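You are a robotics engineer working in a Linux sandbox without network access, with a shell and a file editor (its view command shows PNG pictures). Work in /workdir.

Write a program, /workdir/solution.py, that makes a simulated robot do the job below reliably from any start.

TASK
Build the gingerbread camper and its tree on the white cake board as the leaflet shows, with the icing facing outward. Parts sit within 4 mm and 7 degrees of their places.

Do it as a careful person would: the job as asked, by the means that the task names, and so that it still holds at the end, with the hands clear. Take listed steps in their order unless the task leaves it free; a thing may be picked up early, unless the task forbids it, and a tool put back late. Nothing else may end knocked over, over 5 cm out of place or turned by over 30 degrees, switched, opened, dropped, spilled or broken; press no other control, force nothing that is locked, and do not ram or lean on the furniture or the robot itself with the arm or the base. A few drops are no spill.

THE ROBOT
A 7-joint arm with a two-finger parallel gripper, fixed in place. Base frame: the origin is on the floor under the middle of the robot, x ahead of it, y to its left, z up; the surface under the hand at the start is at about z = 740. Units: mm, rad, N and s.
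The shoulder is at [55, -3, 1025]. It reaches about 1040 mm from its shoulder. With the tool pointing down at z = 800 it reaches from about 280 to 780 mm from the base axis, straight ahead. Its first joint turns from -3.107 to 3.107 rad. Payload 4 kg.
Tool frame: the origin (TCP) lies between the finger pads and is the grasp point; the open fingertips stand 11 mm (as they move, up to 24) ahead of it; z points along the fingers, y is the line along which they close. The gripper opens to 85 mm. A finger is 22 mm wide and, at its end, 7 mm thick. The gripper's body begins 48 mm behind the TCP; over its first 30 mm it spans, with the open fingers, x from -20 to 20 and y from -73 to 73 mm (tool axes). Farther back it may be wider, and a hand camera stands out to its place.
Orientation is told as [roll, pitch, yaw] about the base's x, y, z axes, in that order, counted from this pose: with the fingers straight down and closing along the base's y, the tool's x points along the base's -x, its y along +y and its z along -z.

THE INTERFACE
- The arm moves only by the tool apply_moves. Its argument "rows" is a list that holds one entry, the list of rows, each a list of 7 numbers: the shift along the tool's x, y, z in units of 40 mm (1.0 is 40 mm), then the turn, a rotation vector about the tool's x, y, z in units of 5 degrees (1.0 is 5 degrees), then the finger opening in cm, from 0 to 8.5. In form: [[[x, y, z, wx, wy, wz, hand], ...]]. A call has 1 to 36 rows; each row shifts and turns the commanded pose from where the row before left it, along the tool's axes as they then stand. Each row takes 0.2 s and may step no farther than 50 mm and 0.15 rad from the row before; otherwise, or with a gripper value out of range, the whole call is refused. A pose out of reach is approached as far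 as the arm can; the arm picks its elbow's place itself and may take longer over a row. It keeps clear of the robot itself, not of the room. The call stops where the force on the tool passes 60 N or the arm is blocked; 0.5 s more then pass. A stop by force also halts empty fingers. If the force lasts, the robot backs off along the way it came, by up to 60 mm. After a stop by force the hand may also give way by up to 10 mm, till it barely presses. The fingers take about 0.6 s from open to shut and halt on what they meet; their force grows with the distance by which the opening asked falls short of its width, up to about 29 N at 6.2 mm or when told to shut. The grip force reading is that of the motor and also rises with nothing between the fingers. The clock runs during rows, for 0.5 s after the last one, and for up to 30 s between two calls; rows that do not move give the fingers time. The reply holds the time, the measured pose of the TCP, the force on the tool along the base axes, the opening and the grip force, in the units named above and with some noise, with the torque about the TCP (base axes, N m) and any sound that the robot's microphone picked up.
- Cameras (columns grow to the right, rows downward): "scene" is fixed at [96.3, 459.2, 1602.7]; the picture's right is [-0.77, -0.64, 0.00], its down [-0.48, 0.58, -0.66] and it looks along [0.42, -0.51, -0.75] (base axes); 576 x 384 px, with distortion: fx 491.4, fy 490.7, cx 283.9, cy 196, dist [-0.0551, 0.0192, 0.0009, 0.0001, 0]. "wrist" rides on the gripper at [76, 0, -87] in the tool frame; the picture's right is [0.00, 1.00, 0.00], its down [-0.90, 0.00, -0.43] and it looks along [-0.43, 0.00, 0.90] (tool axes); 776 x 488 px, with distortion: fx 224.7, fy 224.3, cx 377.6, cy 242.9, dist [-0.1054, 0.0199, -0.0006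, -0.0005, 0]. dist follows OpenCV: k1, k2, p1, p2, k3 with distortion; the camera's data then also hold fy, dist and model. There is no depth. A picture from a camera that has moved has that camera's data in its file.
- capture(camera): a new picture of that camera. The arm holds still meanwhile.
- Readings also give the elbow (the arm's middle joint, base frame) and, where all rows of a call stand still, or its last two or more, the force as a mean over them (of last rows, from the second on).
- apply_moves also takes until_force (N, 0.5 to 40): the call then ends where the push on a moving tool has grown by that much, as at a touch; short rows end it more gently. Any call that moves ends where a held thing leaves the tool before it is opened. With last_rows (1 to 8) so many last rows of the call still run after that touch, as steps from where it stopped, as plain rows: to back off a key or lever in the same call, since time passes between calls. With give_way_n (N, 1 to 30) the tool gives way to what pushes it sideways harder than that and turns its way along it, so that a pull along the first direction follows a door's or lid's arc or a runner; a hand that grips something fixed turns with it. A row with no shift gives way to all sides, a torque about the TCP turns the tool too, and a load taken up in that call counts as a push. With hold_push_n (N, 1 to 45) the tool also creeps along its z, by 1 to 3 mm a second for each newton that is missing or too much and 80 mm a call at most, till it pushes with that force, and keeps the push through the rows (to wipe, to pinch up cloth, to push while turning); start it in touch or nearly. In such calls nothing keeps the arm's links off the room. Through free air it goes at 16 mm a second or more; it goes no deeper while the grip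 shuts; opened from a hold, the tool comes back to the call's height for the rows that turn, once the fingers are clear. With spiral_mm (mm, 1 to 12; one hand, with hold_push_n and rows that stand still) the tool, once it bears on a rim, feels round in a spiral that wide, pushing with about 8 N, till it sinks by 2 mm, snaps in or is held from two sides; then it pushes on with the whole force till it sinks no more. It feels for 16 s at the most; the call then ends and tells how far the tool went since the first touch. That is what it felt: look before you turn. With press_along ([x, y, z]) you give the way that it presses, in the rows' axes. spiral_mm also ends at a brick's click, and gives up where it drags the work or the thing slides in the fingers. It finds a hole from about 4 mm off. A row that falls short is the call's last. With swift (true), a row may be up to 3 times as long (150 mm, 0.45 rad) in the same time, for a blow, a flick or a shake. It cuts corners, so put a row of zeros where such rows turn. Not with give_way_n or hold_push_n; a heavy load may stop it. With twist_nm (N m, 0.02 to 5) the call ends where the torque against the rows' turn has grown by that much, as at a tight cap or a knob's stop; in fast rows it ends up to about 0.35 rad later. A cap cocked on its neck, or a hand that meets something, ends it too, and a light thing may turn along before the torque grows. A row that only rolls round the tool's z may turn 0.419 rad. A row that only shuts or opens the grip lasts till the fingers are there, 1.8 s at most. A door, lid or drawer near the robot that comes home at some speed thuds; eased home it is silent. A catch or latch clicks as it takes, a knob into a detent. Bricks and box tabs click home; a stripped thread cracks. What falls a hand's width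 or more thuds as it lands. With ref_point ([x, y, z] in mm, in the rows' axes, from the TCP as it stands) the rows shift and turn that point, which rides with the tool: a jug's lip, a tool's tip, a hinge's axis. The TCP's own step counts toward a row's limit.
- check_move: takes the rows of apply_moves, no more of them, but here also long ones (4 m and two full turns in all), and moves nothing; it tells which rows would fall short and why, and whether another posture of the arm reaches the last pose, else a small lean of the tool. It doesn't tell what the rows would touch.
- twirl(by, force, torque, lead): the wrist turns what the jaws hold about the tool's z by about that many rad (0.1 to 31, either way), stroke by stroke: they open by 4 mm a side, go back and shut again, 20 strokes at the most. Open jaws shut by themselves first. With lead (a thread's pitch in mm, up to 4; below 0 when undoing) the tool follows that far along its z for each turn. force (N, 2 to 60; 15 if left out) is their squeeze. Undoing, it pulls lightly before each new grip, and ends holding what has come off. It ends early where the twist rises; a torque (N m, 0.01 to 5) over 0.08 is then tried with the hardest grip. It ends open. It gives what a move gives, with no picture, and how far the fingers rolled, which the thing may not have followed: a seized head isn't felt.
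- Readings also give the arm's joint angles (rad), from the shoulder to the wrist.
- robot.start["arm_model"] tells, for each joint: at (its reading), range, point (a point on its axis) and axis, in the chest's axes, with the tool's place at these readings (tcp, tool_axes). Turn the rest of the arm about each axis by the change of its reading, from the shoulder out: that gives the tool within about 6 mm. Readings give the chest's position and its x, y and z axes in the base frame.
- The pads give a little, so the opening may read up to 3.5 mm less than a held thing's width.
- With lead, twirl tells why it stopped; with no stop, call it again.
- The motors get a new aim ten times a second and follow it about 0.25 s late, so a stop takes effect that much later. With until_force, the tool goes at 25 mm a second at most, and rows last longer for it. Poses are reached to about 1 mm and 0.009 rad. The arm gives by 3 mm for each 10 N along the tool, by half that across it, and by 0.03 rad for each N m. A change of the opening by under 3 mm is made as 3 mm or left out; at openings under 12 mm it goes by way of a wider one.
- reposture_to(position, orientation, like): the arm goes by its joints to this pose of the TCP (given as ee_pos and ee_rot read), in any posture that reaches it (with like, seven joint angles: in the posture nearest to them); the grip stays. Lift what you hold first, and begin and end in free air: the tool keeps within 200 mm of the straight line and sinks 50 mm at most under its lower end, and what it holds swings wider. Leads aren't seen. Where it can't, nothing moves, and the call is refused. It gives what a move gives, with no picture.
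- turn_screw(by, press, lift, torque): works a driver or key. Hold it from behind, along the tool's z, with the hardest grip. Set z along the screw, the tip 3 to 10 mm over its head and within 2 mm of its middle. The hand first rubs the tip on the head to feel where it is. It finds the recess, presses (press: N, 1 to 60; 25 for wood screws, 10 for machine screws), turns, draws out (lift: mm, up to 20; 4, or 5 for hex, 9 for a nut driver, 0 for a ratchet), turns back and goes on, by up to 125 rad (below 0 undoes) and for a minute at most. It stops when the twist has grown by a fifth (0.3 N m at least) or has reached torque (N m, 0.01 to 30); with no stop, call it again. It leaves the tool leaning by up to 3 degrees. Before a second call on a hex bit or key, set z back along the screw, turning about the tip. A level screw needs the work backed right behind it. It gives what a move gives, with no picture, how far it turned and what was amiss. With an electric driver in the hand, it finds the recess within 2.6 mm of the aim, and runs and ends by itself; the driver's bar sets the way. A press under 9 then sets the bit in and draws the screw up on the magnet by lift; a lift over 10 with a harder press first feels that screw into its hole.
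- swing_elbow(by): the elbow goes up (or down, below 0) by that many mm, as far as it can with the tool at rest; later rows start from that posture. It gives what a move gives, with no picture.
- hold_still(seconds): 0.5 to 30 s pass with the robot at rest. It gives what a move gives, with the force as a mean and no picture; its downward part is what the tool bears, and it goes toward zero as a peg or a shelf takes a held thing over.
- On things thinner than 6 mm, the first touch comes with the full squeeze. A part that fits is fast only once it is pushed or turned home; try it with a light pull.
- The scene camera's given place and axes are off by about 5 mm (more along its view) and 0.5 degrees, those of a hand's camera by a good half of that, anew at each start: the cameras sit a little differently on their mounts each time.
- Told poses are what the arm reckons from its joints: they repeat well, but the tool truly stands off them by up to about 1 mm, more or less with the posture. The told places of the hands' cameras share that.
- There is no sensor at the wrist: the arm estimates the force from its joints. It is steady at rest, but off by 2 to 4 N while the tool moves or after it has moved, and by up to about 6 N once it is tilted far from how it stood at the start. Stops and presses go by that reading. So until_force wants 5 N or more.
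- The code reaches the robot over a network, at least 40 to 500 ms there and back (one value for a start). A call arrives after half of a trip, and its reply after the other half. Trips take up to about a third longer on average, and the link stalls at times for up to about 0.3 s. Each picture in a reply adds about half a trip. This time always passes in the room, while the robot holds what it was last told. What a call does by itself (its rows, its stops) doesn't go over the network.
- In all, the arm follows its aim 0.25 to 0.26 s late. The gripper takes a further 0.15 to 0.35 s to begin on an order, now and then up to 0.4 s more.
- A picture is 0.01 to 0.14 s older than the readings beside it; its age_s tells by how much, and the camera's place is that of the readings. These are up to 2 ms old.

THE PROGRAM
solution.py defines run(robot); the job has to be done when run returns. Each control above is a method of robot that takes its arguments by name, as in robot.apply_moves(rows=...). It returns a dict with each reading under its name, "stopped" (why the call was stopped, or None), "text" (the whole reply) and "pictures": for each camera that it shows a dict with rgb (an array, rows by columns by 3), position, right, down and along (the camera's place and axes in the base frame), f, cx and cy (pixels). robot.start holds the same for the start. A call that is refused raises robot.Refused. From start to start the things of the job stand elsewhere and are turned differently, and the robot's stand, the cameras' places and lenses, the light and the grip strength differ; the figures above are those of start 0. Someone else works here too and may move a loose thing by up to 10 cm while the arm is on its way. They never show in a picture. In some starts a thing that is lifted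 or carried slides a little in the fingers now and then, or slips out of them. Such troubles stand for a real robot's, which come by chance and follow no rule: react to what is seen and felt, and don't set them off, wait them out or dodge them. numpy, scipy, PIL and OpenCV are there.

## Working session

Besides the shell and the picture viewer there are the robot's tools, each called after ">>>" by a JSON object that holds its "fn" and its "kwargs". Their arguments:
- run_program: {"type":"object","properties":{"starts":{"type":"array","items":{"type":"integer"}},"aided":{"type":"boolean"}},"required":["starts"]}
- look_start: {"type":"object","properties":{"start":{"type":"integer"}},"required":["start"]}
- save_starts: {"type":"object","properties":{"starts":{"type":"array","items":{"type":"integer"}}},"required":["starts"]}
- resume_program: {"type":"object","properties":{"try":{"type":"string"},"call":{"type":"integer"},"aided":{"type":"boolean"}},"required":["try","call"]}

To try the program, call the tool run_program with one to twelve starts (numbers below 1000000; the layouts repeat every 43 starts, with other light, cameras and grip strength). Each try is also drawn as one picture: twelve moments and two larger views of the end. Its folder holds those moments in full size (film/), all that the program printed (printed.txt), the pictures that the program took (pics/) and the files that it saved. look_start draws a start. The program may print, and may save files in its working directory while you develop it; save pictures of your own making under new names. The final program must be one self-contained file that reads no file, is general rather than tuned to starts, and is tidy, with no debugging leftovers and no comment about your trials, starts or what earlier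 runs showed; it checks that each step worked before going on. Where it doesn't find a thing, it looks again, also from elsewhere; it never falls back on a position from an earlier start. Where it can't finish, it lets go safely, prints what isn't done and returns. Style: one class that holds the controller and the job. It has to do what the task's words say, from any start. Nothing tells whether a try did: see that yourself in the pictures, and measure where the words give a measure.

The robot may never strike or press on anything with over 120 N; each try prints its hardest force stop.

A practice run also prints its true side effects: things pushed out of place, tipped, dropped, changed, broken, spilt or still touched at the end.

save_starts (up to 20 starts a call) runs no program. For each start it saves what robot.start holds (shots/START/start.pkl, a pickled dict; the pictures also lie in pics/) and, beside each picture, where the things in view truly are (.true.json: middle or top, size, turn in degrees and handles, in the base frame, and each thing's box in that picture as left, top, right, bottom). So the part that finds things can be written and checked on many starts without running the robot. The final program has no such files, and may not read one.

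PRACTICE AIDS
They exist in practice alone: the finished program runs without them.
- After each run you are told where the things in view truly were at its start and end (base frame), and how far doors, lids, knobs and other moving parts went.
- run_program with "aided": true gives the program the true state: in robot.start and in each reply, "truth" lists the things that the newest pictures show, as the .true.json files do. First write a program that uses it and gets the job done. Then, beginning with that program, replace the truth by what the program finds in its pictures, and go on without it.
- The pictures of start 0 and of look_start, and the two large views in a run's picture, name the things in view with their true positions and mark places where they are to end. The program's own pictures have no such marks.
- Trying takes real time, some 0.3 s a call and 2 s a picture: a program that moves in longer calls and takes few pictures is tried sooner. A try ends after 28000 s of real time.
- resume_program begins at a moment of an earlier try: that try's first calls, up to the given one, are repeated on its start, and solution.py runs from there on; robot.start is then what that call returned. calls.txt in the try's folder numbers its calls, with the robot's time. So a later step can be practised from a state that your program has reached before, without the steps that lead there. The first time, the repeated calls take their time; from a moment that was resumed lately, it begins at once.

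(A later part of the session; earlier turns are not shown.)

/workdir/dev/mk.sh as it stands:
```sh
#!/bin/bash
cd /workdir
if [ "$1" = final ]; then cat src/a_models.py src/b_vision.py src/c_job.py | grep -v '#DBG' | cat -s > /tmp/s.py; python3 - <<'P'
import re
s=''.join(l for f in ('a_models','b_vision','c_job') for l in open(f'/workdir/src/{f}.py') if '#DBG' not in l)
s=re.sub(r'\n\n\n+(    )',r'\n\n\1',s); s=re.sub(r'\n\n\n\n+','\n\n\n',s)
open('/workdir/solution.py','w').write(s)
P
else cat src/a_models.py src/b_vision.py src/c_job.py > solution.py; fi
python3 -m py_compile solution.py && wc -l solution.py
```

```bash
cd /workdir && grep -E "HARNESS|ring|NOTE|stopped|STEP|plan|FAILED|LOST|GAVE|grip|lag|HEARD" runs/044_start58/log.txt | cut -c1-170
```

```text
   NOTE upright
   plan yellow gumdrop: cost 0.1 roof heading 300 pitch 0 lean 0 goal 5
   grip asked 15.95 gap 16.5 force 1.4 [-0.8, -0.6, 0.4]
   ring height -0.28 share 0.87 
HARNESS installed [([380.0, -328.0, 861.0], 0)]
   grip asked 17.95 gap 18.0 force 0.1 [-0.7, -0.7, -0.7]
   grip asked 17.30 gap 17.2 force 0.0 [-0.7, -0.7, -0.7]
   grip asked 16.45 gap 16.7 force 0.9 [-0.6, -0.7, -0.7]
   grip asked 15.90 gap 16.7 force 2.4 [-0.6, -0.8, -0.6]
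HARNESS NOTE return heading 210 pitches [15. 15.] cover 5.0 left 0 height 10.0 True True
HARNESS put [([82.0, -462.0, 772.0], 0)]
   plan green gumdrop: cost 0.0 roof heading 60 pitch 0 lean 0 goal 1
   PICK FAILED
   NOTE upright
   plan green gumdrop: cost 1.9 small holder NOTE return heading 300 pitches [15. 15.] cover 5.0 left 0 height 10.0
   grip asked 17.95 gap 18.5 force 0.1 [-1.4, -1.2, 0.5]
   grip asked 17.80 gap 17.2 force 0.1 [-1.4, -1.3, 0.5]
   grip asked 16.45 gap 16.7 force 1.0 [-1.5, -1.2, 0.5]
   grip asked 15.90 gap 16.5 force 2.8 [-1.4, -1.3, 0.4]
   NOTE upright
   plan green gumdrop: cost 0.1 roof heading 270 pitch 0 lean 0 goal 6
   grip asked 15.95 gap 16.7 force 1.1 [-0.5, -0.7, 0.1]
   grip asked 16.00 gap 16.5 force 2.3 [-0.6, -0.8, -0.2]
   ring height -0.06 share 0.91 
HARNESS installed [([355.0, -291.0, 861.0], 0)]
   grip asked 15.95 gap 16.5 force 0.9 [-1.2, -0.6, -1.2]
   grip asked 15.80 gap 16.5 force 2.4 [-1.3, -0.5, -1.2]
   LOST
HARNESS toppled [([66.0, -402.0, 770.0], 93)]
   plan red gumdrop: cost 0.1 roof heading 60 pitch 0 lean 0 goal 2
   PICK FAILED
   NOTE survey [  66.7 -402.3  770.1] tilt 92 toward 176 misfit 0.37
   plan red gumdrop: cost 10.5 small holder NOTE return heading 0 pitches [-10.  55.] cover 3.8 left 27 height 13.1
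   grip asked 17.95 gap 18.0 force 0.1 [-0.8, -0.4, -0.3]
   grip asked 17.30 gap 17.2 force 0.3 [-0.8, -0.5, -0.2]
   grip asked 16.45 gap 16.7 force 1.8 [-0.8, -0.4, -0.3]
   NOTE upright
   plan red gumdrop: cost 0.0 roof heading 270 pitch 0 lean 0 goal 7
   grip asked 15.95 gap 16.5 force 2.3 [0.1, -0.2, 1.3]
   ring height -0.04 share 0.90 
HARNESS installed [([452.0, -255.0, 861.0], 0)]
STEP forked tree 1061.1
   plan forked tree: cost 0.5 cake board heading 0 pitch 0 lean 0 goal 1
   grip asked 6.55 gap 7.3 force 1.5 [0.0, -0.3, -0.1]
   grip asked 6.20 gap 6.8 force 3.6 [0.0, -0.3, 0.0]
STEP pointed tree 1110.0
   plan pointed tree: cost 0.2 cake board heading 0 pitch 0 lean 0 goal 0
   grip asked 6.55 gap 7.3 force 4.2 [-0.6, -0.1, 0.0]
STEP review 0
```

```bash
cd /workdir && dev/mk.sh
```

```text
1385 solution.py
```

>>> {"fn": "run_program", "kwargs": {"starts": [91,92,93,94,95,96,97,98,99,100,101,102], "aided": true}}

```text
start 91: the program ran to its end; ended at 644 s after 409 calls; force stops 0; side effects: none; picture: runs/045_start91/film.png
truly, at the start (base frame, mm): slotted cake board middle [433.0, -377.0, 751.0], turned -60.0 degrees; door side cookie middle [586.0, -123.0, 801.0], turned -146.0 degrees; window side cookie middle [628.0, -185.0, 801.0], turned 34.0 degrees; end wall cookie middle [710.0, -220.0, 793.0], turned -146.0 degrees; chocolate wheel cookie middle [211.0, -435.0, 771.0], turned -134.0 degrees; end wall cookie middle [630.0, -274.0, 793.0], turned -146.0 degrees; chocolate wheel cookie middle [148.0, -502.0, 771.0], turned -134.0 degrees; roof cookie middle [332.0, -661.0, 751.0], turned -44.0 degrees; red gumdrop middle [109.0, -477.0, 772.0], turned -134.0 degrees; green gumdrop middle [185.0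, -398.0, 772.0], turned -134.0 degrees; yellow gumdrop middle [147.0, -437.0, 772.0], turned -134.0 degrees; forked tree cookie middle [251.0, -474.0, 792.0], turned -134.0 degrees; pointed tree cookie middle [187.0, -540.0, 796.0], turned -134.0 degrees; small cookie holder middle [187.0, -475.0, 751.0], turned -134.0 degrees
truly, at the end (base frame, mm): slotted cake board middle [433.0, -377.0, 751.0], turned -60.0 degrees; door side cookie middle [382.0, -363.0, 801.0], turned -60.0 degrees; window side cookie middle [447.0, -327.0, 801.0], turned 119.0 degrees; chocolate wheel cookie middle [449.0, -300.0, 771.0], turned -60.0 degrees; end wall cookie middle [384.0, -291.0, 793.0], turned -150.0 degrees; roof cookie middle [416.0, -345.0, 855.0], turned -60.0 degrees; red gumdrop middle [391.0, -301.0, 861.0], turned -91.0 degrees; green gumdrop middle [420.0, -399.0, 861.0], turned -121.0 degrees; yellow gumdrop middle [460.0, -377.0, 861.0], turned -91.0 degrees; forked tree cookie middle [479.0, -458.0, 792.0], turned -60.0 degrees; pointed tree cookie middle [479.0, -458.0, 809.0], turned 30.0 degrees; leaflet middle [662.0, -561.0, 873.0], turned -129.0 degrees; large cookie holder middle [628.0, -185.0, 751.0], turned -146.0 degrees; small cookie holder middle [187.0, -475.0, 751.0], turned -134.0 degrees
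The camper and its tree are built.

start 92: the program ran to its end; ended at 688 s after 396 calls; force stops 0; side effects: none; picture: runs/045_start92/film.png
truly, at the start (base frame, mm): slotted cake board middle [436.0, -430.0, 751.0], turned -125.0 degrees; door side cookie middle [558.0, -131.0, 801.0], turned -143.0 degrees; window side cookie middle [603.0, -190.0, 801.0], turned 37.0 degrees; end wall cookie middle [687.0, -221.0, 793.0], turned -143.0 degrees; chocolate wheel cookie middle [183.0, -508.0, 771.0], turned -139.0 degrees; end wall cookie middle [610.0, -279.0, 793.0], turned -143.0 degrees; chocolate wheel cookie middle [113.0, -568.0, 771.0], turned -139.0 degrees; roof cookie middle [403.0, -765.0, 751.0], turned -173.0 degrees; red gumdrop middle [77.0, -540.0, 772.0], turned -139.0 degrees; green gumdrop middle [160.0, -468.0, 772.0], turned -139.0 degrees; yellow gumdrop middle [118.0, -504.0, 772.0], turned -139.0 degrees; forked tree cookie middle [218.0, -550.0, 792.0], turned -139.0 degrees; pointed tree cookie middle [149.0, -610.0, 796.0], turned -139.0 degrees; large cookie holder middle [603.0, -190.0, 751.0], turned -143.0 degrees
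truly, at the end (base frame, mm): slotted cake board middle [436.0, -430.0, 751.0], turned -125.0 degrees; door side cookie middle [427.0, -379.0, 801.0], turned -126.0 degrees; window side cookie middle [487.0, -422.0, 801.0], turned 54.0 degrees; end wall cookie middle [422.0, -451.0, 793.0], turned -36.0 degrees; chocolate wheel cookie middle [427.0, -352.0, 771.0], turned -125.0 degrees; roof cookie middle [459.0, -401.0, 855.0], turned -125.0 degrees; red gumdrop middle [488.0, -360.0, 861.0], turned -96.0 degrees; green gumdrop middle [412.0, -429.0, 861.0], turned -126.0 degrees; yellow gumdrop middle [447.0, -454.0, 861.0], turned -96.0 degrees; forked tree cookie middle [382.0, -506.0, 792.0], turned -125.0 degrees; pointed tree cookie middle [382.0, -505.0, 809.0], turned -36.0 degrees; leaflet middle [691.0, -581.0, 873.0], turned -145.0 degrees; large cookie holder middle [603.0, -190.0, 751.0], turned -143.0 degrees; small cookie holder middle [154.0, -546.0, 751.0], turned -139.0 degrees
The camper and its tree are built.

start 93: the program ran to its end; ended at 677 s after 439 calls; force stops 0; side effects: none; picture: runs/045_start93/film.png
truly, at the start (base frame, mm): slotted cake board middle [405.0, -488.0, 751.0], turned 49.0 degrees; door side cookie middle [555.0, -206.0, 801.0], turned -127.0 degrees; window side cookie middle [615.0, -251.0, 801.0], turned 53.0 degrees; end wall cookie middle [704.0, -258.0, 793.0], turned -127.0 degrees; chocolate wheel cookie middle [103.0, -519.0, 771.0], turned -123.0 degrees; end wall cookie middle [646.0, -335.0, 793.0], turned -127.0 degrees; chocolate wheel cookie middle [53.0, -596.0, 771.0], turned -123.0 degrees; roof cookie middle [206.0, -742.0, 751.0], turned 131.0 degrees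; red gumdrop middle [10.0, -580.0, 772.0], turned -123.0 degrees; green gumdrop middle [70.0, -487.0, 772.0], turned -123.0 degrees; yellow gumdrop middle [40.0, -533.0, 772.0], turned -123.0 degrees; forked tree cookie middle [149.0, -549.0, 792.0], turned -123.0 degrees; pointed tree cookie middle [99.0, -626.0, 796.0], turned -123.0 degrees; large cookie holder middle [615.0, -251.0, 751.0], turned -127.0 degrees
truly, at the end (base frame, mm): slotted cake board middle [405.0, -488.0, 751.0], turned 49.0 degrees; door side cookie middle [408.0, -540.0, 801.0], turned 49.0 degrees; window side cookie middle [352.0, -491.0, 801.0], turned -131.0 degrees; chocolate wheel cookie middle [326.0, -498.0, 771.0], turned -131.0 degrees; end wall cookie middle [339.0, -562.0, 793.0], turned -41.0 degrees; roof cookie middle [381.0, -516.0, 856.0], turned 48.0 degrees; red gumdrop middle [347.0, -554.0, 861.0], turned -101.0 degrees; green gumdrop middle [430.0, -493.0, 861.0], turned -71.0 degrees; yellow gumdrop middle [398.0, -465.0, 861.0], turned -69.0 degrees; forked tree cookie middle [466.0, -419.0, 792.0], turned -131.0 degrees; pointed tree cookie middle [467.0, -418.0, 809.0], turned -41.0 degrees; leaflet middle [663.0, -598.0, 873.0], turned -129.0 degrees; large cookie holder middle [615.0, -251.0, 751.0], turned -127.0 degrees
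The camper and its tree are built.

start 94: the program ran to its end; ended at 697 s after 389 calls; force stops 0; side effects: none; picture: runs/045_start94/film.png
truly, at the start (base frame, mm): slotted cake board middle [504.0, -127.0, 751.0], turned -163.0 degrees; door side cookie middle [403.0, 141.0, 801.0], turned -68.0 degrees; window side cookie middle [472.0, 169.0, 801.0], turned 112.0 degrees; end wall cookie middle [525.0, 241.0, 793.0], turned -68.0 degrees; chocolate wheel cookie middle [422.0, -399.0, 771.0], turned -76.0 degrees; end wall cookie middle [560.0, 152.0, 793.0], turned -68.0 degrees; chocolate wheel cookie middle [443.0, -488.0, 771.0], turned -76.0 degrees; roof cookie middle [628.0, -444.0, 751.0], turned 106.0 degrees; red gumdrop middle [402.0, -507.0, 772.0], turned -76.0 degrees; green gumdrop middle [376.0, -400.0, 772.0], turned -76.0 degrees; yellow gumdrop middle [389.0, -454.0, 772.0], turned -76.0 degrees; forked tree cookie middle [475.0, -386.0, 792.0], turned -76.0 degrees; pointed tree cookie middle [497.0, -475.0, 796.0], turned -76.0 degrees; small cookie holder middle [442.0, -441.0, 751.0], turned -76.0 degrees; leaflet middle [858.0, -191.0, 873.0], turned -84.0 degrees
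truly, at the end (base frame, mm): slotted cake board middle [504.0, -127.0, 751.0], turned -163.0 degrees; door side cookie middle [529.0, -81.0, 801.0], turned -163.0 degrees; window side cookie middle [550.0, -151.0, 801.0], turned 17.0 degrees; end wall cookie middle [480.0, -135.0, 793.0], turned -73.0 degrees; chocolate wheel cookie middle [575.0, -160.0, 771.0], turned -163.0 degrees; roof cookie middle [539.0, -116.0, 855.0], turned -163.0 degrees; red gumdrop middle [587.0, -101.0, 861.0], turned -42.0 degrees; green gumdrop middle [485.0, -109.0, 861.0], turned -42.0 degrees; yellow gumdrop middle [498.0, -152.0, 861.0], turned -42.0 degrees; forked tree cookie middle [415.0, -153.0, 792.0], turned 17.0 degrees; pointed tree cookie middle [415.0, -153.0, 809.0], turned -73.0 degrees; large cookie holder middle [472.0, 169.0, 751.0], turned -68.0 degrees; leaflet middle [858.0, -191.0, 873.0], turned -84.0 degrees; small cookie holder middle [442.0, -441.0, 751.0], turned -76.0 degrees
The camper and its tree are built.

start 95: the program ran to its end; ended at 375 s after 248 calls; force stops 0; side effects: none; picture: runs/045_start95/film.png
truly, at the start (base frame, mm): slotted cake board middle [312.0, -374.0, 751.0], turned -123.0 degrees; door side cookie middle [589.0, -191.0, 801.0], turned -137.0 degrees; window side cookie middle [640.0, -246.0, 801.0], turned 43.0 degrees; end wall cookie middle [727.0, -268.0, 793.0], turned -137.0 degrees; chocolate wheel cookie middle [121.0, -534.0, 771.0], turned -143.0 degrees; end wall cookie middle [656.0, -333.0, 793.0], turned -137.0 degrees; chocolate wheel cookie middle [47.0, -589.0, 771.0], turned -143.0 degrees; roof cookie middle [246.0, -727.0, 751.0], turned 106.0 degrees; red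 gumdrop middle [13.0, -558.0, 772.0], turned -143.0 degrees; green gumdrop middle [102.0, -492.0, 772.0], turned -143.0 degrees; yellow gumdrop middle [57.0, -525.0, 772.0], turned -143.0 degrees; forked tree cookie middle [154.0, -578.0, 792.0], turned -143.0 degrees; pointed tree cookie middle [80.0, -633.0, 796.0], turned -143.0 degrees; small cookie holder middle [90.0, -569.0, 751.0], turned -143.0 degrees
truly, at the end (base frame, mm): slotted cake board middle [312.0, -374.0, 751.0], turned -123.0 degrees; door side cookie middle [301.0, -323.0, 801.0], turned -123.0 degrees; window side cookie middle [364.0, -362.0, 801.0], turned 57.0 degrees; end wall cookie middle [299.0, -395.0, 793.0], turned -33.0 degrees; end wall cookie middle [366.0, -290.0, 793.0], turned 147.0 degrees; chocolate wheel cookie middle [300.0, -295.0, 771.0], turned -122.0 degrees; roof cookie middle [338.0, -515.0, 771.0], turned -174.0 degrees; red gumdrop middle [13.0, -558.0, 772.0], turned -143.0 degrees; green gumdrop middle [102.0, -492.0, 772.0], turned -143.0 degrees; yellow gumdrop middle [57.0, -525.0, 772.0], turned -143.0 degrees; forked tree cookie middle [154.0, -578.0, 792.0], turned -143.0 degrees; pointed tree cookie middle [80.0, -633.0, 796.0], turned -143.0 degrees; small cookie holder middle [90.0, -569.0, 751.0], turned -143.0 degrees
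Stopped: the roof was not found.
Not done: roof, yellow gumdrop, green gumdrop, red gumdrop, forked tree, pointed tree.

start 96: the program ran to its end; ended at 660 s after 413 calls; force stops 0; side effects: none; picture: runs/045_start96/film.png
truly, at the start (base frame, mm): slotted cake board middle [239.0, -461.0, 751.0], turned -51.0 degrees; door side cookie middle [372.0, -181.0, 801.0], turned -143.0 degrees; window side cookie middle [417.0, -241.0, 801.0], turned 37.0 degrees; end wall cookie middle [501.0, -271.0, 793.0], turned -143.0 degrees; chocolate wheel cookie middle [37.0, -532.0, 771.0], turned -124.0 degrees; end wall cookie middle [425.0, -330.0, 793.0], turned -143.0 degrees; chocolate wheel cookie middle [-14.0, -609.0, 771.0], turned -124.0 degrees; roof cookie middle [147.0, -740.0, 751.0], turned -140.0 degrees; red gumdrop middle [-56.0, -591.0, 772.0], turned -124.0 degrees; green gumdrop middle [5.0, -500.0, 772.0], turned -124.0 degrees; yellow gumdrop middle [-26.0, -546.0, 772.0], turned -124.0 degrees; forked tree cookie middle [83.0, -563.0, 792.0], turned -124.0 degrees; pointed tree cookie middle [32.0, -640.0, 796.0], turned -124.0 degrees; small cookie holder middle [20.0, -576.0, 751.0], turned -124.0 degrees
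truly, at the end (base frame, mm): slotted cake board middle [239.0, -461.0, 751.0], turned -51.0 degrees; door side cookie middle [186.0, -455.0, 801.0], turned -50.0 degrees; window side cookie middle [244.0, -409.0, 801.0], turned 130.0 degrees; chocolate wheel cookie middle [241.0, -381.0, 771.0], turned 130.0 degrees; end wall cookie middle [175.0, -385.0, 793.0], turned -140.0 degrees; roof cookie middle [216.0, -432.0, 855.0], turned -50.0 degrees; red gumdrop middle [183.0, -393.0, 861.0], turned -109.0 degrees; green gumdrop middle [231.0, -485.0, 861.0], turned -110.0 degrees; yellow gumdrop middle [265.0, -457.0, 861.0], turned -110.0 degrees; forked tree cookie middle [298.0, -532.0, 792.0], turned -50.0 degrees; pointed tree cookie middle [298.0, -532.0, 809.0], turned -141.0 degrees; leaflet middle [497.0, -622.0, 873.0], turned -130.0 degrees; large cookie holder middle [417.0, -241.0, 751.0], turned -143.0 degrees; small cookie holder middle [20.0, -576.0, 751.0], turned -124.0 degrees
The camper and its tree are built.

start 97: the program ran to its end; ended at 697 s after 403 calls; force stops 0; side effects: none; picture: runs/045_start97/film.png
truly, at the start (base frame, mm): slotted cake board middle [295.0, -442.0, 751.0], turned 121.0 degrees; door side cookie middle [428.0, -181.0, 801.0], turned -110.0 degrees; window side cookie middle [499.0, -207.0, 801.0], turned 70.0 degrees; end wall cookie middle [586.0, -188.0, 793.0], turned -110.0 degrees; chocolate wheel cookie middle [83.0, -540.0, 771.0], turned -119.0 degrees; end wall cookie middle [553.0, -278.0, 793.0], turned -110.0 degrees; chocolate wheel cookie middle [38.0, -621.0, 771.0], turned -119.0 degrees; roof cookie middle [222.0, -725.0, 751.0], turned 43.0 degrees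; red gumdrop middle [-5.0, -607.0, 772.0], turned -119.0 degrees; green gumdrop middle [48.0, -510.0, 772.0], turned -119.0 degrees; yellow gumdrop middle [21.0, -559.0, 772.0], turned -119.0 degrees; forked tree cookie middle [131.0, -567.0, 792.0], turned -119.0 degrees; pointed tree cookie middle [87.0, -647.0, 796.0], turned -119.0 degrees; small cookie holder middle [69.0, -585.0, 751.0], turned -119.0 degrees; large cookie holder middle [499.0, -207.0, 751.0], turned -110.0 degrees
truly, at the end (base frame, mm): slotted cake board middle [295.0, -442.0, 751.0], turned 121.0 degrees; door side cookie middle [345.0, -454.0, 801.0], turned 121.0 degrees; window side cookie middle [282.0, -493.0, 801.0], turned -59.0 degrees; end wall cookie middle [281.0, -421.0, 793.0], turned -149.0 degrees; chocolate wheel cookie middle [280.0, -520.0, 771.0], turned 121.0 degrees; roof cookie middle [314.0, -473.0, 855.0], turned 121.0 degrees; red gumdrop middle [340.0, -516.0, 861.0], turned -88.0 degrees; green gumdrop middle [307.0, -420.0, 861.0], turned -89.0 degrees; yellow gumdrop middle [270.0, -442.0, 861.0], turned -88.0 degrees; forked tree cookie middle [247.0, -362.0, 792.0], turned -59.0 degrees; pointed tree cookie middle [247.0, -362.0, 809.0], turned -149.0 degrees; leaflet middle [610.0, -642.0, 873.0], turned -139.0 degrees; large cookie holder middle [499.0, -207.0, 751.0], turned -110.0 degrees; small cookie holder middle [69.0, -585.0, 751.0], turned -119.0 degrees
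The camper and its tree are built.

start 98: the program ran to its end; ended at 745 s after 413 calls; force stops 0; side effects: none; picture: runs/045_start98/film.png
truly, at the start (base frame, mm): slotted cake board middle [296.0, -442.0, 751.0], turned 128.0 degrees; door side cookie middle [478.0, -114.0, 801.0], turned -125.0 degrees; window side cookie middle [539.0, -157.0, 801.0], turned 55.0 degrees; end wall cookie middle [628.0, -162.0, 793.0], turned -125.0 degrees; chocolate wheel cookie middle [138.0, -550.0, 771.0], turned -147.0 degrees; end wall cookie middle [572.0, -240.0, 793.0], turned -125.0 degrees; chocolate wheel cookie middle [61.0, -601.0, 771.0], turned -147.0 degrees; roof cookie middle [246.0, -731.0, 751.0], turned -135.0 degrees; red gumdrop middle [29.0, -568.0, 772.0], turned -147.0 degrees; green gumdrop middle [121.0, -508.0, 772.0], turned -147.0 degrees; yellow gumdrop middle [75.0, -538.0, 772.0], turned -147.0 degrees; forked tree cookie middle [168.0, -596.0, 792.0], turned -147.0 degrees; pointed tree cookie middle [91.0, -647.0, 796.0], turned -147.0 degrees; small cookie holder middle [105.0, -584.0, 751.0], turned -147.0 degrees
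truly, at the end (base frame, mm): slotted cake board middle [296.0, -442.0, 751.0], turned 128.0 degrees; door side cookie middle [348.0, -448.0, 801.0], turned 128.0 degrees; window side cookie middle [289.0, -493.0, 801.0], turned -52.0 degrees; end wall cookie middle [281.0, -422.0, 793.0], turned -142.0 degrees; chocolate wheel cookie middle [373.0, -456.0, 771.0], turned 128.0 degrees; roof cookie middle [318.0, -470.0, 855.0], turned 128.0 degrees; red gumdrop middle [349.0, -509.0, 861.0], turned -112.0 degrees; green gumdrop middle [304.0, -417.0, 861.0], turned -112.0 degrees; yellow gumdrop middle [270.0, -445.0, 861.0], turned -113.0 degrees; forked tree cookie middle [239.0, -368.0, 792.0], turned -52.0 degrees; pointed tree cookie middle [239.0, -368.0, 809.0], turned -142.0 degrees; leaflet middle [592.0, -578.0, 873.0], turned -124.0 degrees; small cookie holder middle [105.0, -584.0, 751.0], turned -147.0 degrees; large cookie holder middle [539.0, -157.0, 751.0], turned -125.0 degrees
The camper and its tree are built.

start 99: the program ran to its end; ended at 710 s after 462 calls; force stops 0; side effects: none; picture: runs/045_start99/film.png
truly, at the start (base frame, mm): slotted cake board middle [322.0, -493.0, 751.0], turned 139.0 degrees; door side cookie middle [522.0, -187.0, 801.0], turned -161.0 degrees; window side cookie middle [546.0, -258.0, 801.0], turned 19.0 degrees; end wall cookie middle [615.0, -314.0, 793.0], turned -161.0 degrees; chocolate wheel cookie middle [124.0, -604.0, 771.0], turned -100.0 degrees; end wall cookie middle [524.0, -345.0, 793.0], turned -161.0 degrees; chocolate wheel cookie middle [108.0, -695.0, 771.0], turned -100.0 degrees; roof cookie middle [274.0, -832.0, 751.0], turned -23.0 degrees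; red gumdrop middle [62.0, -696.0, 772.0], turned -100.0 degrees; green gumdrop middle [81.0, -587.0, 772.0], turned -100.0 degrees; yellow gumdrop middle [72.0, -641.0, 772.0], turned -100.0 degrees; forked tree cookie middle [178.0, -614.0, 792.0], turned -100.0 degrees; pointed tree cookie middle [162.0, -704.0, 796.0], turned -100.0 degrees; small cookie holder middle [126.0, -651.0, 751.0], turned -100.0 degrees
truly, at the end (base frame, mm): slotted cake board middle [322.0, -493.0, 751.0], turned 139.0 degrees; door side cookie middle [374.0, -489.0, 801.0], turned 139.0 degrees; window side cookie middle [326.0, -545.0, 801.0], turned -41.0 degrees; end wall cookie middle [303.0, -476.0, 793.0], turned -131.0 degrees; chocolate wheel cookie middle [401.0, -492.0, 771.0], turned 139.0 degrees; roof cookie middle [350.0, -517.0, 855.0], turned 139.0 degrees; red gumdrop middle [388.0, -550.0, 861.0], turned -71.0 degrees; green gumdrop middle [327.0, -467.0, 861.0], turned -71.0 degrees; yellow gumdrop middle [298.0, -501.0, 861.0], turned -71.0 degrees; forked tree cookie middle [252.0, -432.0, 792.0], turned -41.0 degrees; pointed tree cookie middle [252.0, -432.0, 809.0], turned -131.0 degrees; leaflet middle [647.0, -656.0, 873.0], turned -119.0 degrees; large cookie holder middle [546.0, -258.0, 751.0], turned -161.0 degrees; small cookie holder middle [126.0, -651.0, 751.0], turned -100.0 degrees
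The camper and its tree are built.

start 100: the program ran to its end; ended at 663 s after 410 calls; force stops 0; side effects: none; picture: runs/045_start100/film.png
truly, at the start (base frame, mm): slotted cake board middle [311.0, -438.0, 751.0], turned -89.0 degrees; door side cookie middle [499.0, -204.0, 801.0], turned -121.0 degrees; window side cookie middle [563.0, -243.0, 801.0], turned 59.0 degrees; end wall cookie middle [652.0, -241.0, 793.0], turned -121.0 degrees; chocolate wheel cookie middle [82.0, -575.0, 771.0], turned -138.0 degrees; end wall cookie middle [602.0, -323.0, 793.0], turned -121.0 degrees; chocolate wheel cookie middle [14.0, -637.0, 771.0], turned -138.0 degrees; roof cookie middle [167.0, -765.0, 751.0], turned -55.0 degrees; red gumdrop middle [-23.0, -610.0, 772.0], turned -138.0 degrees; green gumdrop middle [58.0, -536.0, 772.0], turned -138.0 degrees; yellow gumdrop middle [18.0, -573.0, 772.0], turned -138.0 degrees; forked tree cookie middle [119.0, -616.0, 792.0], turned -138.0 degrees; pointed tree cookie middle [51.0, -678.0, 796.0], turned -138.0 degrees; large cookie holder middle [563.0, -243.0, 751.0], turned -121.0 degrees; small cookie holder middle [55.0, -613.0, 751.0], turned -138.0 degrees; leaflet middle [526.0, -687.0, 873.0], turned -136.0 degrees
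truly, at the end (base frame, mm): slotted cake board middle [311.0, -438.0, 751.0], turned -89.0 degrees; door side cookie middle [273.0, -401.0, 801.0], turned -89.0 degrees; window side cookie middle [347.0, -400.0, 801.0], turned 91.0 degrees; end wall cookie middle [311.0, -463.0, 793.0], turned 1.0 degrees; chocolate wheel cookie middle [257.0, -380.0, 771.0], turned -89.0 degrees; roof cookie middle [310.0, -400.0, 855.0], turned -89.0 degrees; red gumdrop middle [310.0, -350.0, 861.0], turned -89.0 degrees; green gumdrop middle [289.0, -451.0, 861.0], turned -120.0 degrees; yellow gumdrop middle [332.0, -450.0, 861.0], turned -88.0 degrees; forked tree cookie middle [312.0, -531.0, 792.0], turned -89.0 degrees; pointed tree cookie middle [312.0, -531.0, 809.0], turned 1.0 degrees; leaflet middle [526.0, -687.0, 873.0], turned -136.0 degrees; large cookie holder middle [563.0, -243.0, 751.0], turned -121.0 degrees; small cookie holder middle [55.0, -613.0, 751.0], turned -138.0 degrees
The camper and its tree are built.

start 101: the program ran to its end; ended at 783 s after 436 calls; force stops 0; side effects: none; picture: runs/045_start101/film.png
truly, at the start (base frame, mm): slotted cake board middle [379.0, -303.0, 751.0], turned -147.0 degrees; door side cookie middle [528.0, -65.0, 801.0], turned -116.0 degrees; window side cookie middle [595.0, -97.0, 801.0], turned 64.0 degrees; end wall cookie middle [684.0, -86.0, 793.0], turned -116.0 degrees; chocolate wheel cookie middle [136.0, -389.0, 771.0], turned -143.0 degrees; end wall cookie middle [642.0, -173.0, 793.0], turned -116.0 degrees; chocolate wheel cookie middle [62.0, -445.0, 771.0], turned -143.0 degrees; roof cookie middle [235.0, -623.0, 751.0], turned -83.0 degrees; red gumdrop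 middle [28.0, -414.0, 772.0], turned -143.0 degrees; green gumdrop middle [116.0, -348.0, 772.0], turned -143.0 degrees; yellow gumdrop middle [72.0, -381.0, 772.0], turned -143.0 degrees; forked tree cookie middle [169.0, -433.0, 792.0], turned -143.0 degrees; pointed tree cookie middle [95.0, -489.0, 796.0], turned -143.0 degrees; small cookie holder middle [105.0, -425.0, 751.0], turned -143.0 degrees
truly, at the end (base frame, mm): slotted cake board middle [379.0, -303.0, 751.0], turned -147.0 degrees; door side cookie middle [389.0, -252.0, 801.0], turned -147.0 degrees; window side cookie middle [430.0, -314.0, 801.0], turned 33.0 degrees; end wall cookie middle [462.0, -248.0, 793.0], turned 123.0 degrees; chocolate wheel cookie middle [400.0, -226.0, 771.0], turned -146.0 degrees; roof cookie middle [411.0, -283.0, 855.0], turned -147.0 degrees; red gumdrop middle [452.0, -255.0, 861.0], turned -87.0 degrees; green gumdrop middle [357.0, -291.0, 861.0], turned -117.0 degrees; yellow gumdrop middle [381.0, -329.0, 861.0], turned -117.0 degrees; forked tree cookie middle [301.0, -354.0, 792.0], turned 33.0 degrees; pointed tree cookie middle [301.0, -353.0, 809.0], turned -57.0 degrees; leaflet middle [582.0, -497.0, 873.0], turned -143.0 degrees; large cookie holder middle [595.0, -97.0, 751.0], turned -116.0 degrees; small cookie holder middle [105.0, -425.0, 751.0], turned -143.0 degrees
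The camper and its tree are built.

start 102: the program ran to its end; ended at 622 s after 400 calls; force stops 0; side effects: none; picture: runs/045_start102/film.png
truly, at the start (base frame, mm): slotted cake board middle [517.0, -146.0, 751.0], turned -103.0 degrees; door side cookie middle [513.0, 161.0, 801.0], turned -100.0 degrees; window side cookie middle [587.0, 147.0, 801.0], turned 80.0 degrees; end wall cookie middle [669.0, 181.0, 793.0], turned -100.0 degrees; chocolate wheel cookie middle [389.0, -399.0, 771.0], turned -94.0 degrees; end wall cookie middle [652.0, 87.0, 793.0], turned -100.0 degrees; chocolate wheel cookie middle [382.0, -491.0, 771.0], turned -94.0 degrees; roof cookie middle [580.0, -493.0, 751.0], turned 178.0 degrees; red gumdrop middle [337.0, -497.0, 772.0], turned -94.0 degrees; green gumdrop middle [344.0, -387.0, 772.0], turned -94.0 degrees; yellow gumdrop middle [341.0, -442.0, 772.0], turned -94.0 degrees; forked tree cookie middle [443.0, -403.0, 792.0], turned -94.0 degrees; pointed tree cookie middle [437.0, -495.0, 796.0], turned -94.0 degrees; leaflet middle [769.0, -210.0, 873.0], turned -91.0 degrees; large cookie holder middle [587.0, 147.0, 751.0], turned -100.0 degrees; small cookie holder middle [395.0, -446.0, 751.0], turned -94.0 degrees
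truly, at the end (base frame, mm): slotted cake board middle [517.0, -146.0, 751.0], turned -103.0 degrees; door side cookie middle [489.0, -102.0, 801.0], turned -103.0 degrees; window side cookie middle [562.0, -117.0, 801.0], turned 77.0 degrees; end wall cookie middle [512.0, -170.0, 793.0], turned -13.0 degrees; chocolate wheel cookie middle [479.0, -77.0, 771.0], turned -103.0 degrees; roof cookie middle [526.0, -109.0, 856.0], turned -103.0 degrees; red gumdrop middle [537.0, -60.0, 861.0], turned -42.0 degrees; green gumdrop middle [494.0, -153.0, 861.0], turned -42.0 degrees; yellow gumdrop middle [537.0, -163.0, 861.0], turned -42.0 degrees; forked tree cookie middle [496.0, -237.0, 792.0], turned -103.0 degrees; pointed tree cookie middle [497.0, -237.0, 809.0], turned -13.0 degrees; leaflet middle [769.0, -210.0, 873.0], turned -91.0 degrees; large cookie holder middle [587.0, 147.0, 751.0], turned -100.0 degrees; small cookie holder middle [395.0, -446.0, 751.0], turned -94.0 degrees
The camper and its tree are built.
```

```bash
cd /workdir && python3 dev/judge.py '045_*' 2>&1 | cut -c1-200; grep -h "ring height" runs/045_*/log.txt | awk '{printf "%s/%s ", $3, $5}'
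```

```text
045_start91 OK worst 1.6 closings 21 maxF 6.1 views 101
045_start92 OK worst 2.5 closings 20 maxF 7.4 views 100
045_start93 OK worst 1.6 closings 27 maxF 4.0 views 100
045_start94 OK worst 1.2 closings 21 maxF 5.5 views 100
045_start95 BAD roof off 192 yaw 51 tilt 13; yellow off 309 yaw 0 tilt 0; green off 237 yaw 0 tilt 0; red gum off 440 yaw 0 tilt 0; forked off 166 yaw 20 tilt 0; pointed off 257 yaw 70 tilt 0 worst 44
     [roof] HEARD ['heard: thud'] 335.2
     [roof] stopped: stopped in row 19: the held thing left the tool; the commanded pose is now the measured one [-106.9   70.5  -19.9   -6.    -3.4   45.2] [-0.2, -1.4, -0.2] 0.1
     [roof] LOST
     [roof] lag [-2.5 -0.9  4.   0.3  0.4  0. ] [] [-1.775, 0.641, -0.042, 0.881, 0.019, 1.627, 1.672]
     [roof] GAVE UP the roof was not found
     in-hand: [(53, 'roof', [-2.0, 0.2, 11.5], 0), (54, 'roof', [-17.5, 44.5, 131.9], 13)]
045_start96 OK worst 2.0 closings 23 maxF 5.0 views 100
045_start97 OK worst 1.2 closings 20 maxF 7.3 views 100
045_start98 OK worst 1.8 closings 20 maxF 6.0 views 100
045_start99 OK worst 1.1 closings 26 maxF 5.2 views 114
     [roof] stopped: stopped in row 6: the held thing left the tool; the commanded pose is now the measured one [-0.5 -0.1 -0.6 -0.1  0.3  0.1] [0.6, 0.2, -0.9] 0.0
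     [roof] LOST
     [roof] PICK FAILED
     in-hand: [(53, 'roof', [-11.5, 0.4, 15.3], 0)]
045_start100 OK worst 1.4 closings 20 maxF 5.1 views 100
045_start101 OK worst 1.1 closings 23 maxF 4.5 views 105
     [roof] PICK FAILED
     in-hand: [(59, 'roof', [0.2, -1.1, 5.1], 0)]
045_start102 OK worst 1.6 closings 20 maxF 7.0 views 100
-0.26/0.77 -0.11/0.92 -0.17/0.88 -0.65/0.83 0.32/0.84 0.09/0.83 -0.76/0.82 -0.11/0.86 0.13/0.84 -0.21/0.78 0.03/0.93 -0.05/0.87 -0.50/0.80 0.24/0.87 -0.05/0.88 -0.65/0.82 0.23/0.82 -0.01/0.83 -0.48/0.76 -0.04/0.66 -0.20/0.75 -0.41/0.79 0.11/0.87 -0.20/0.87 -0.33/0.71 0.05/0.73 -0.00/0.83 -0.29/0.72 0.17/0.91 -0.13/0.86 0.00/0.81 0.17/0.86 -0.03/0.87 
```

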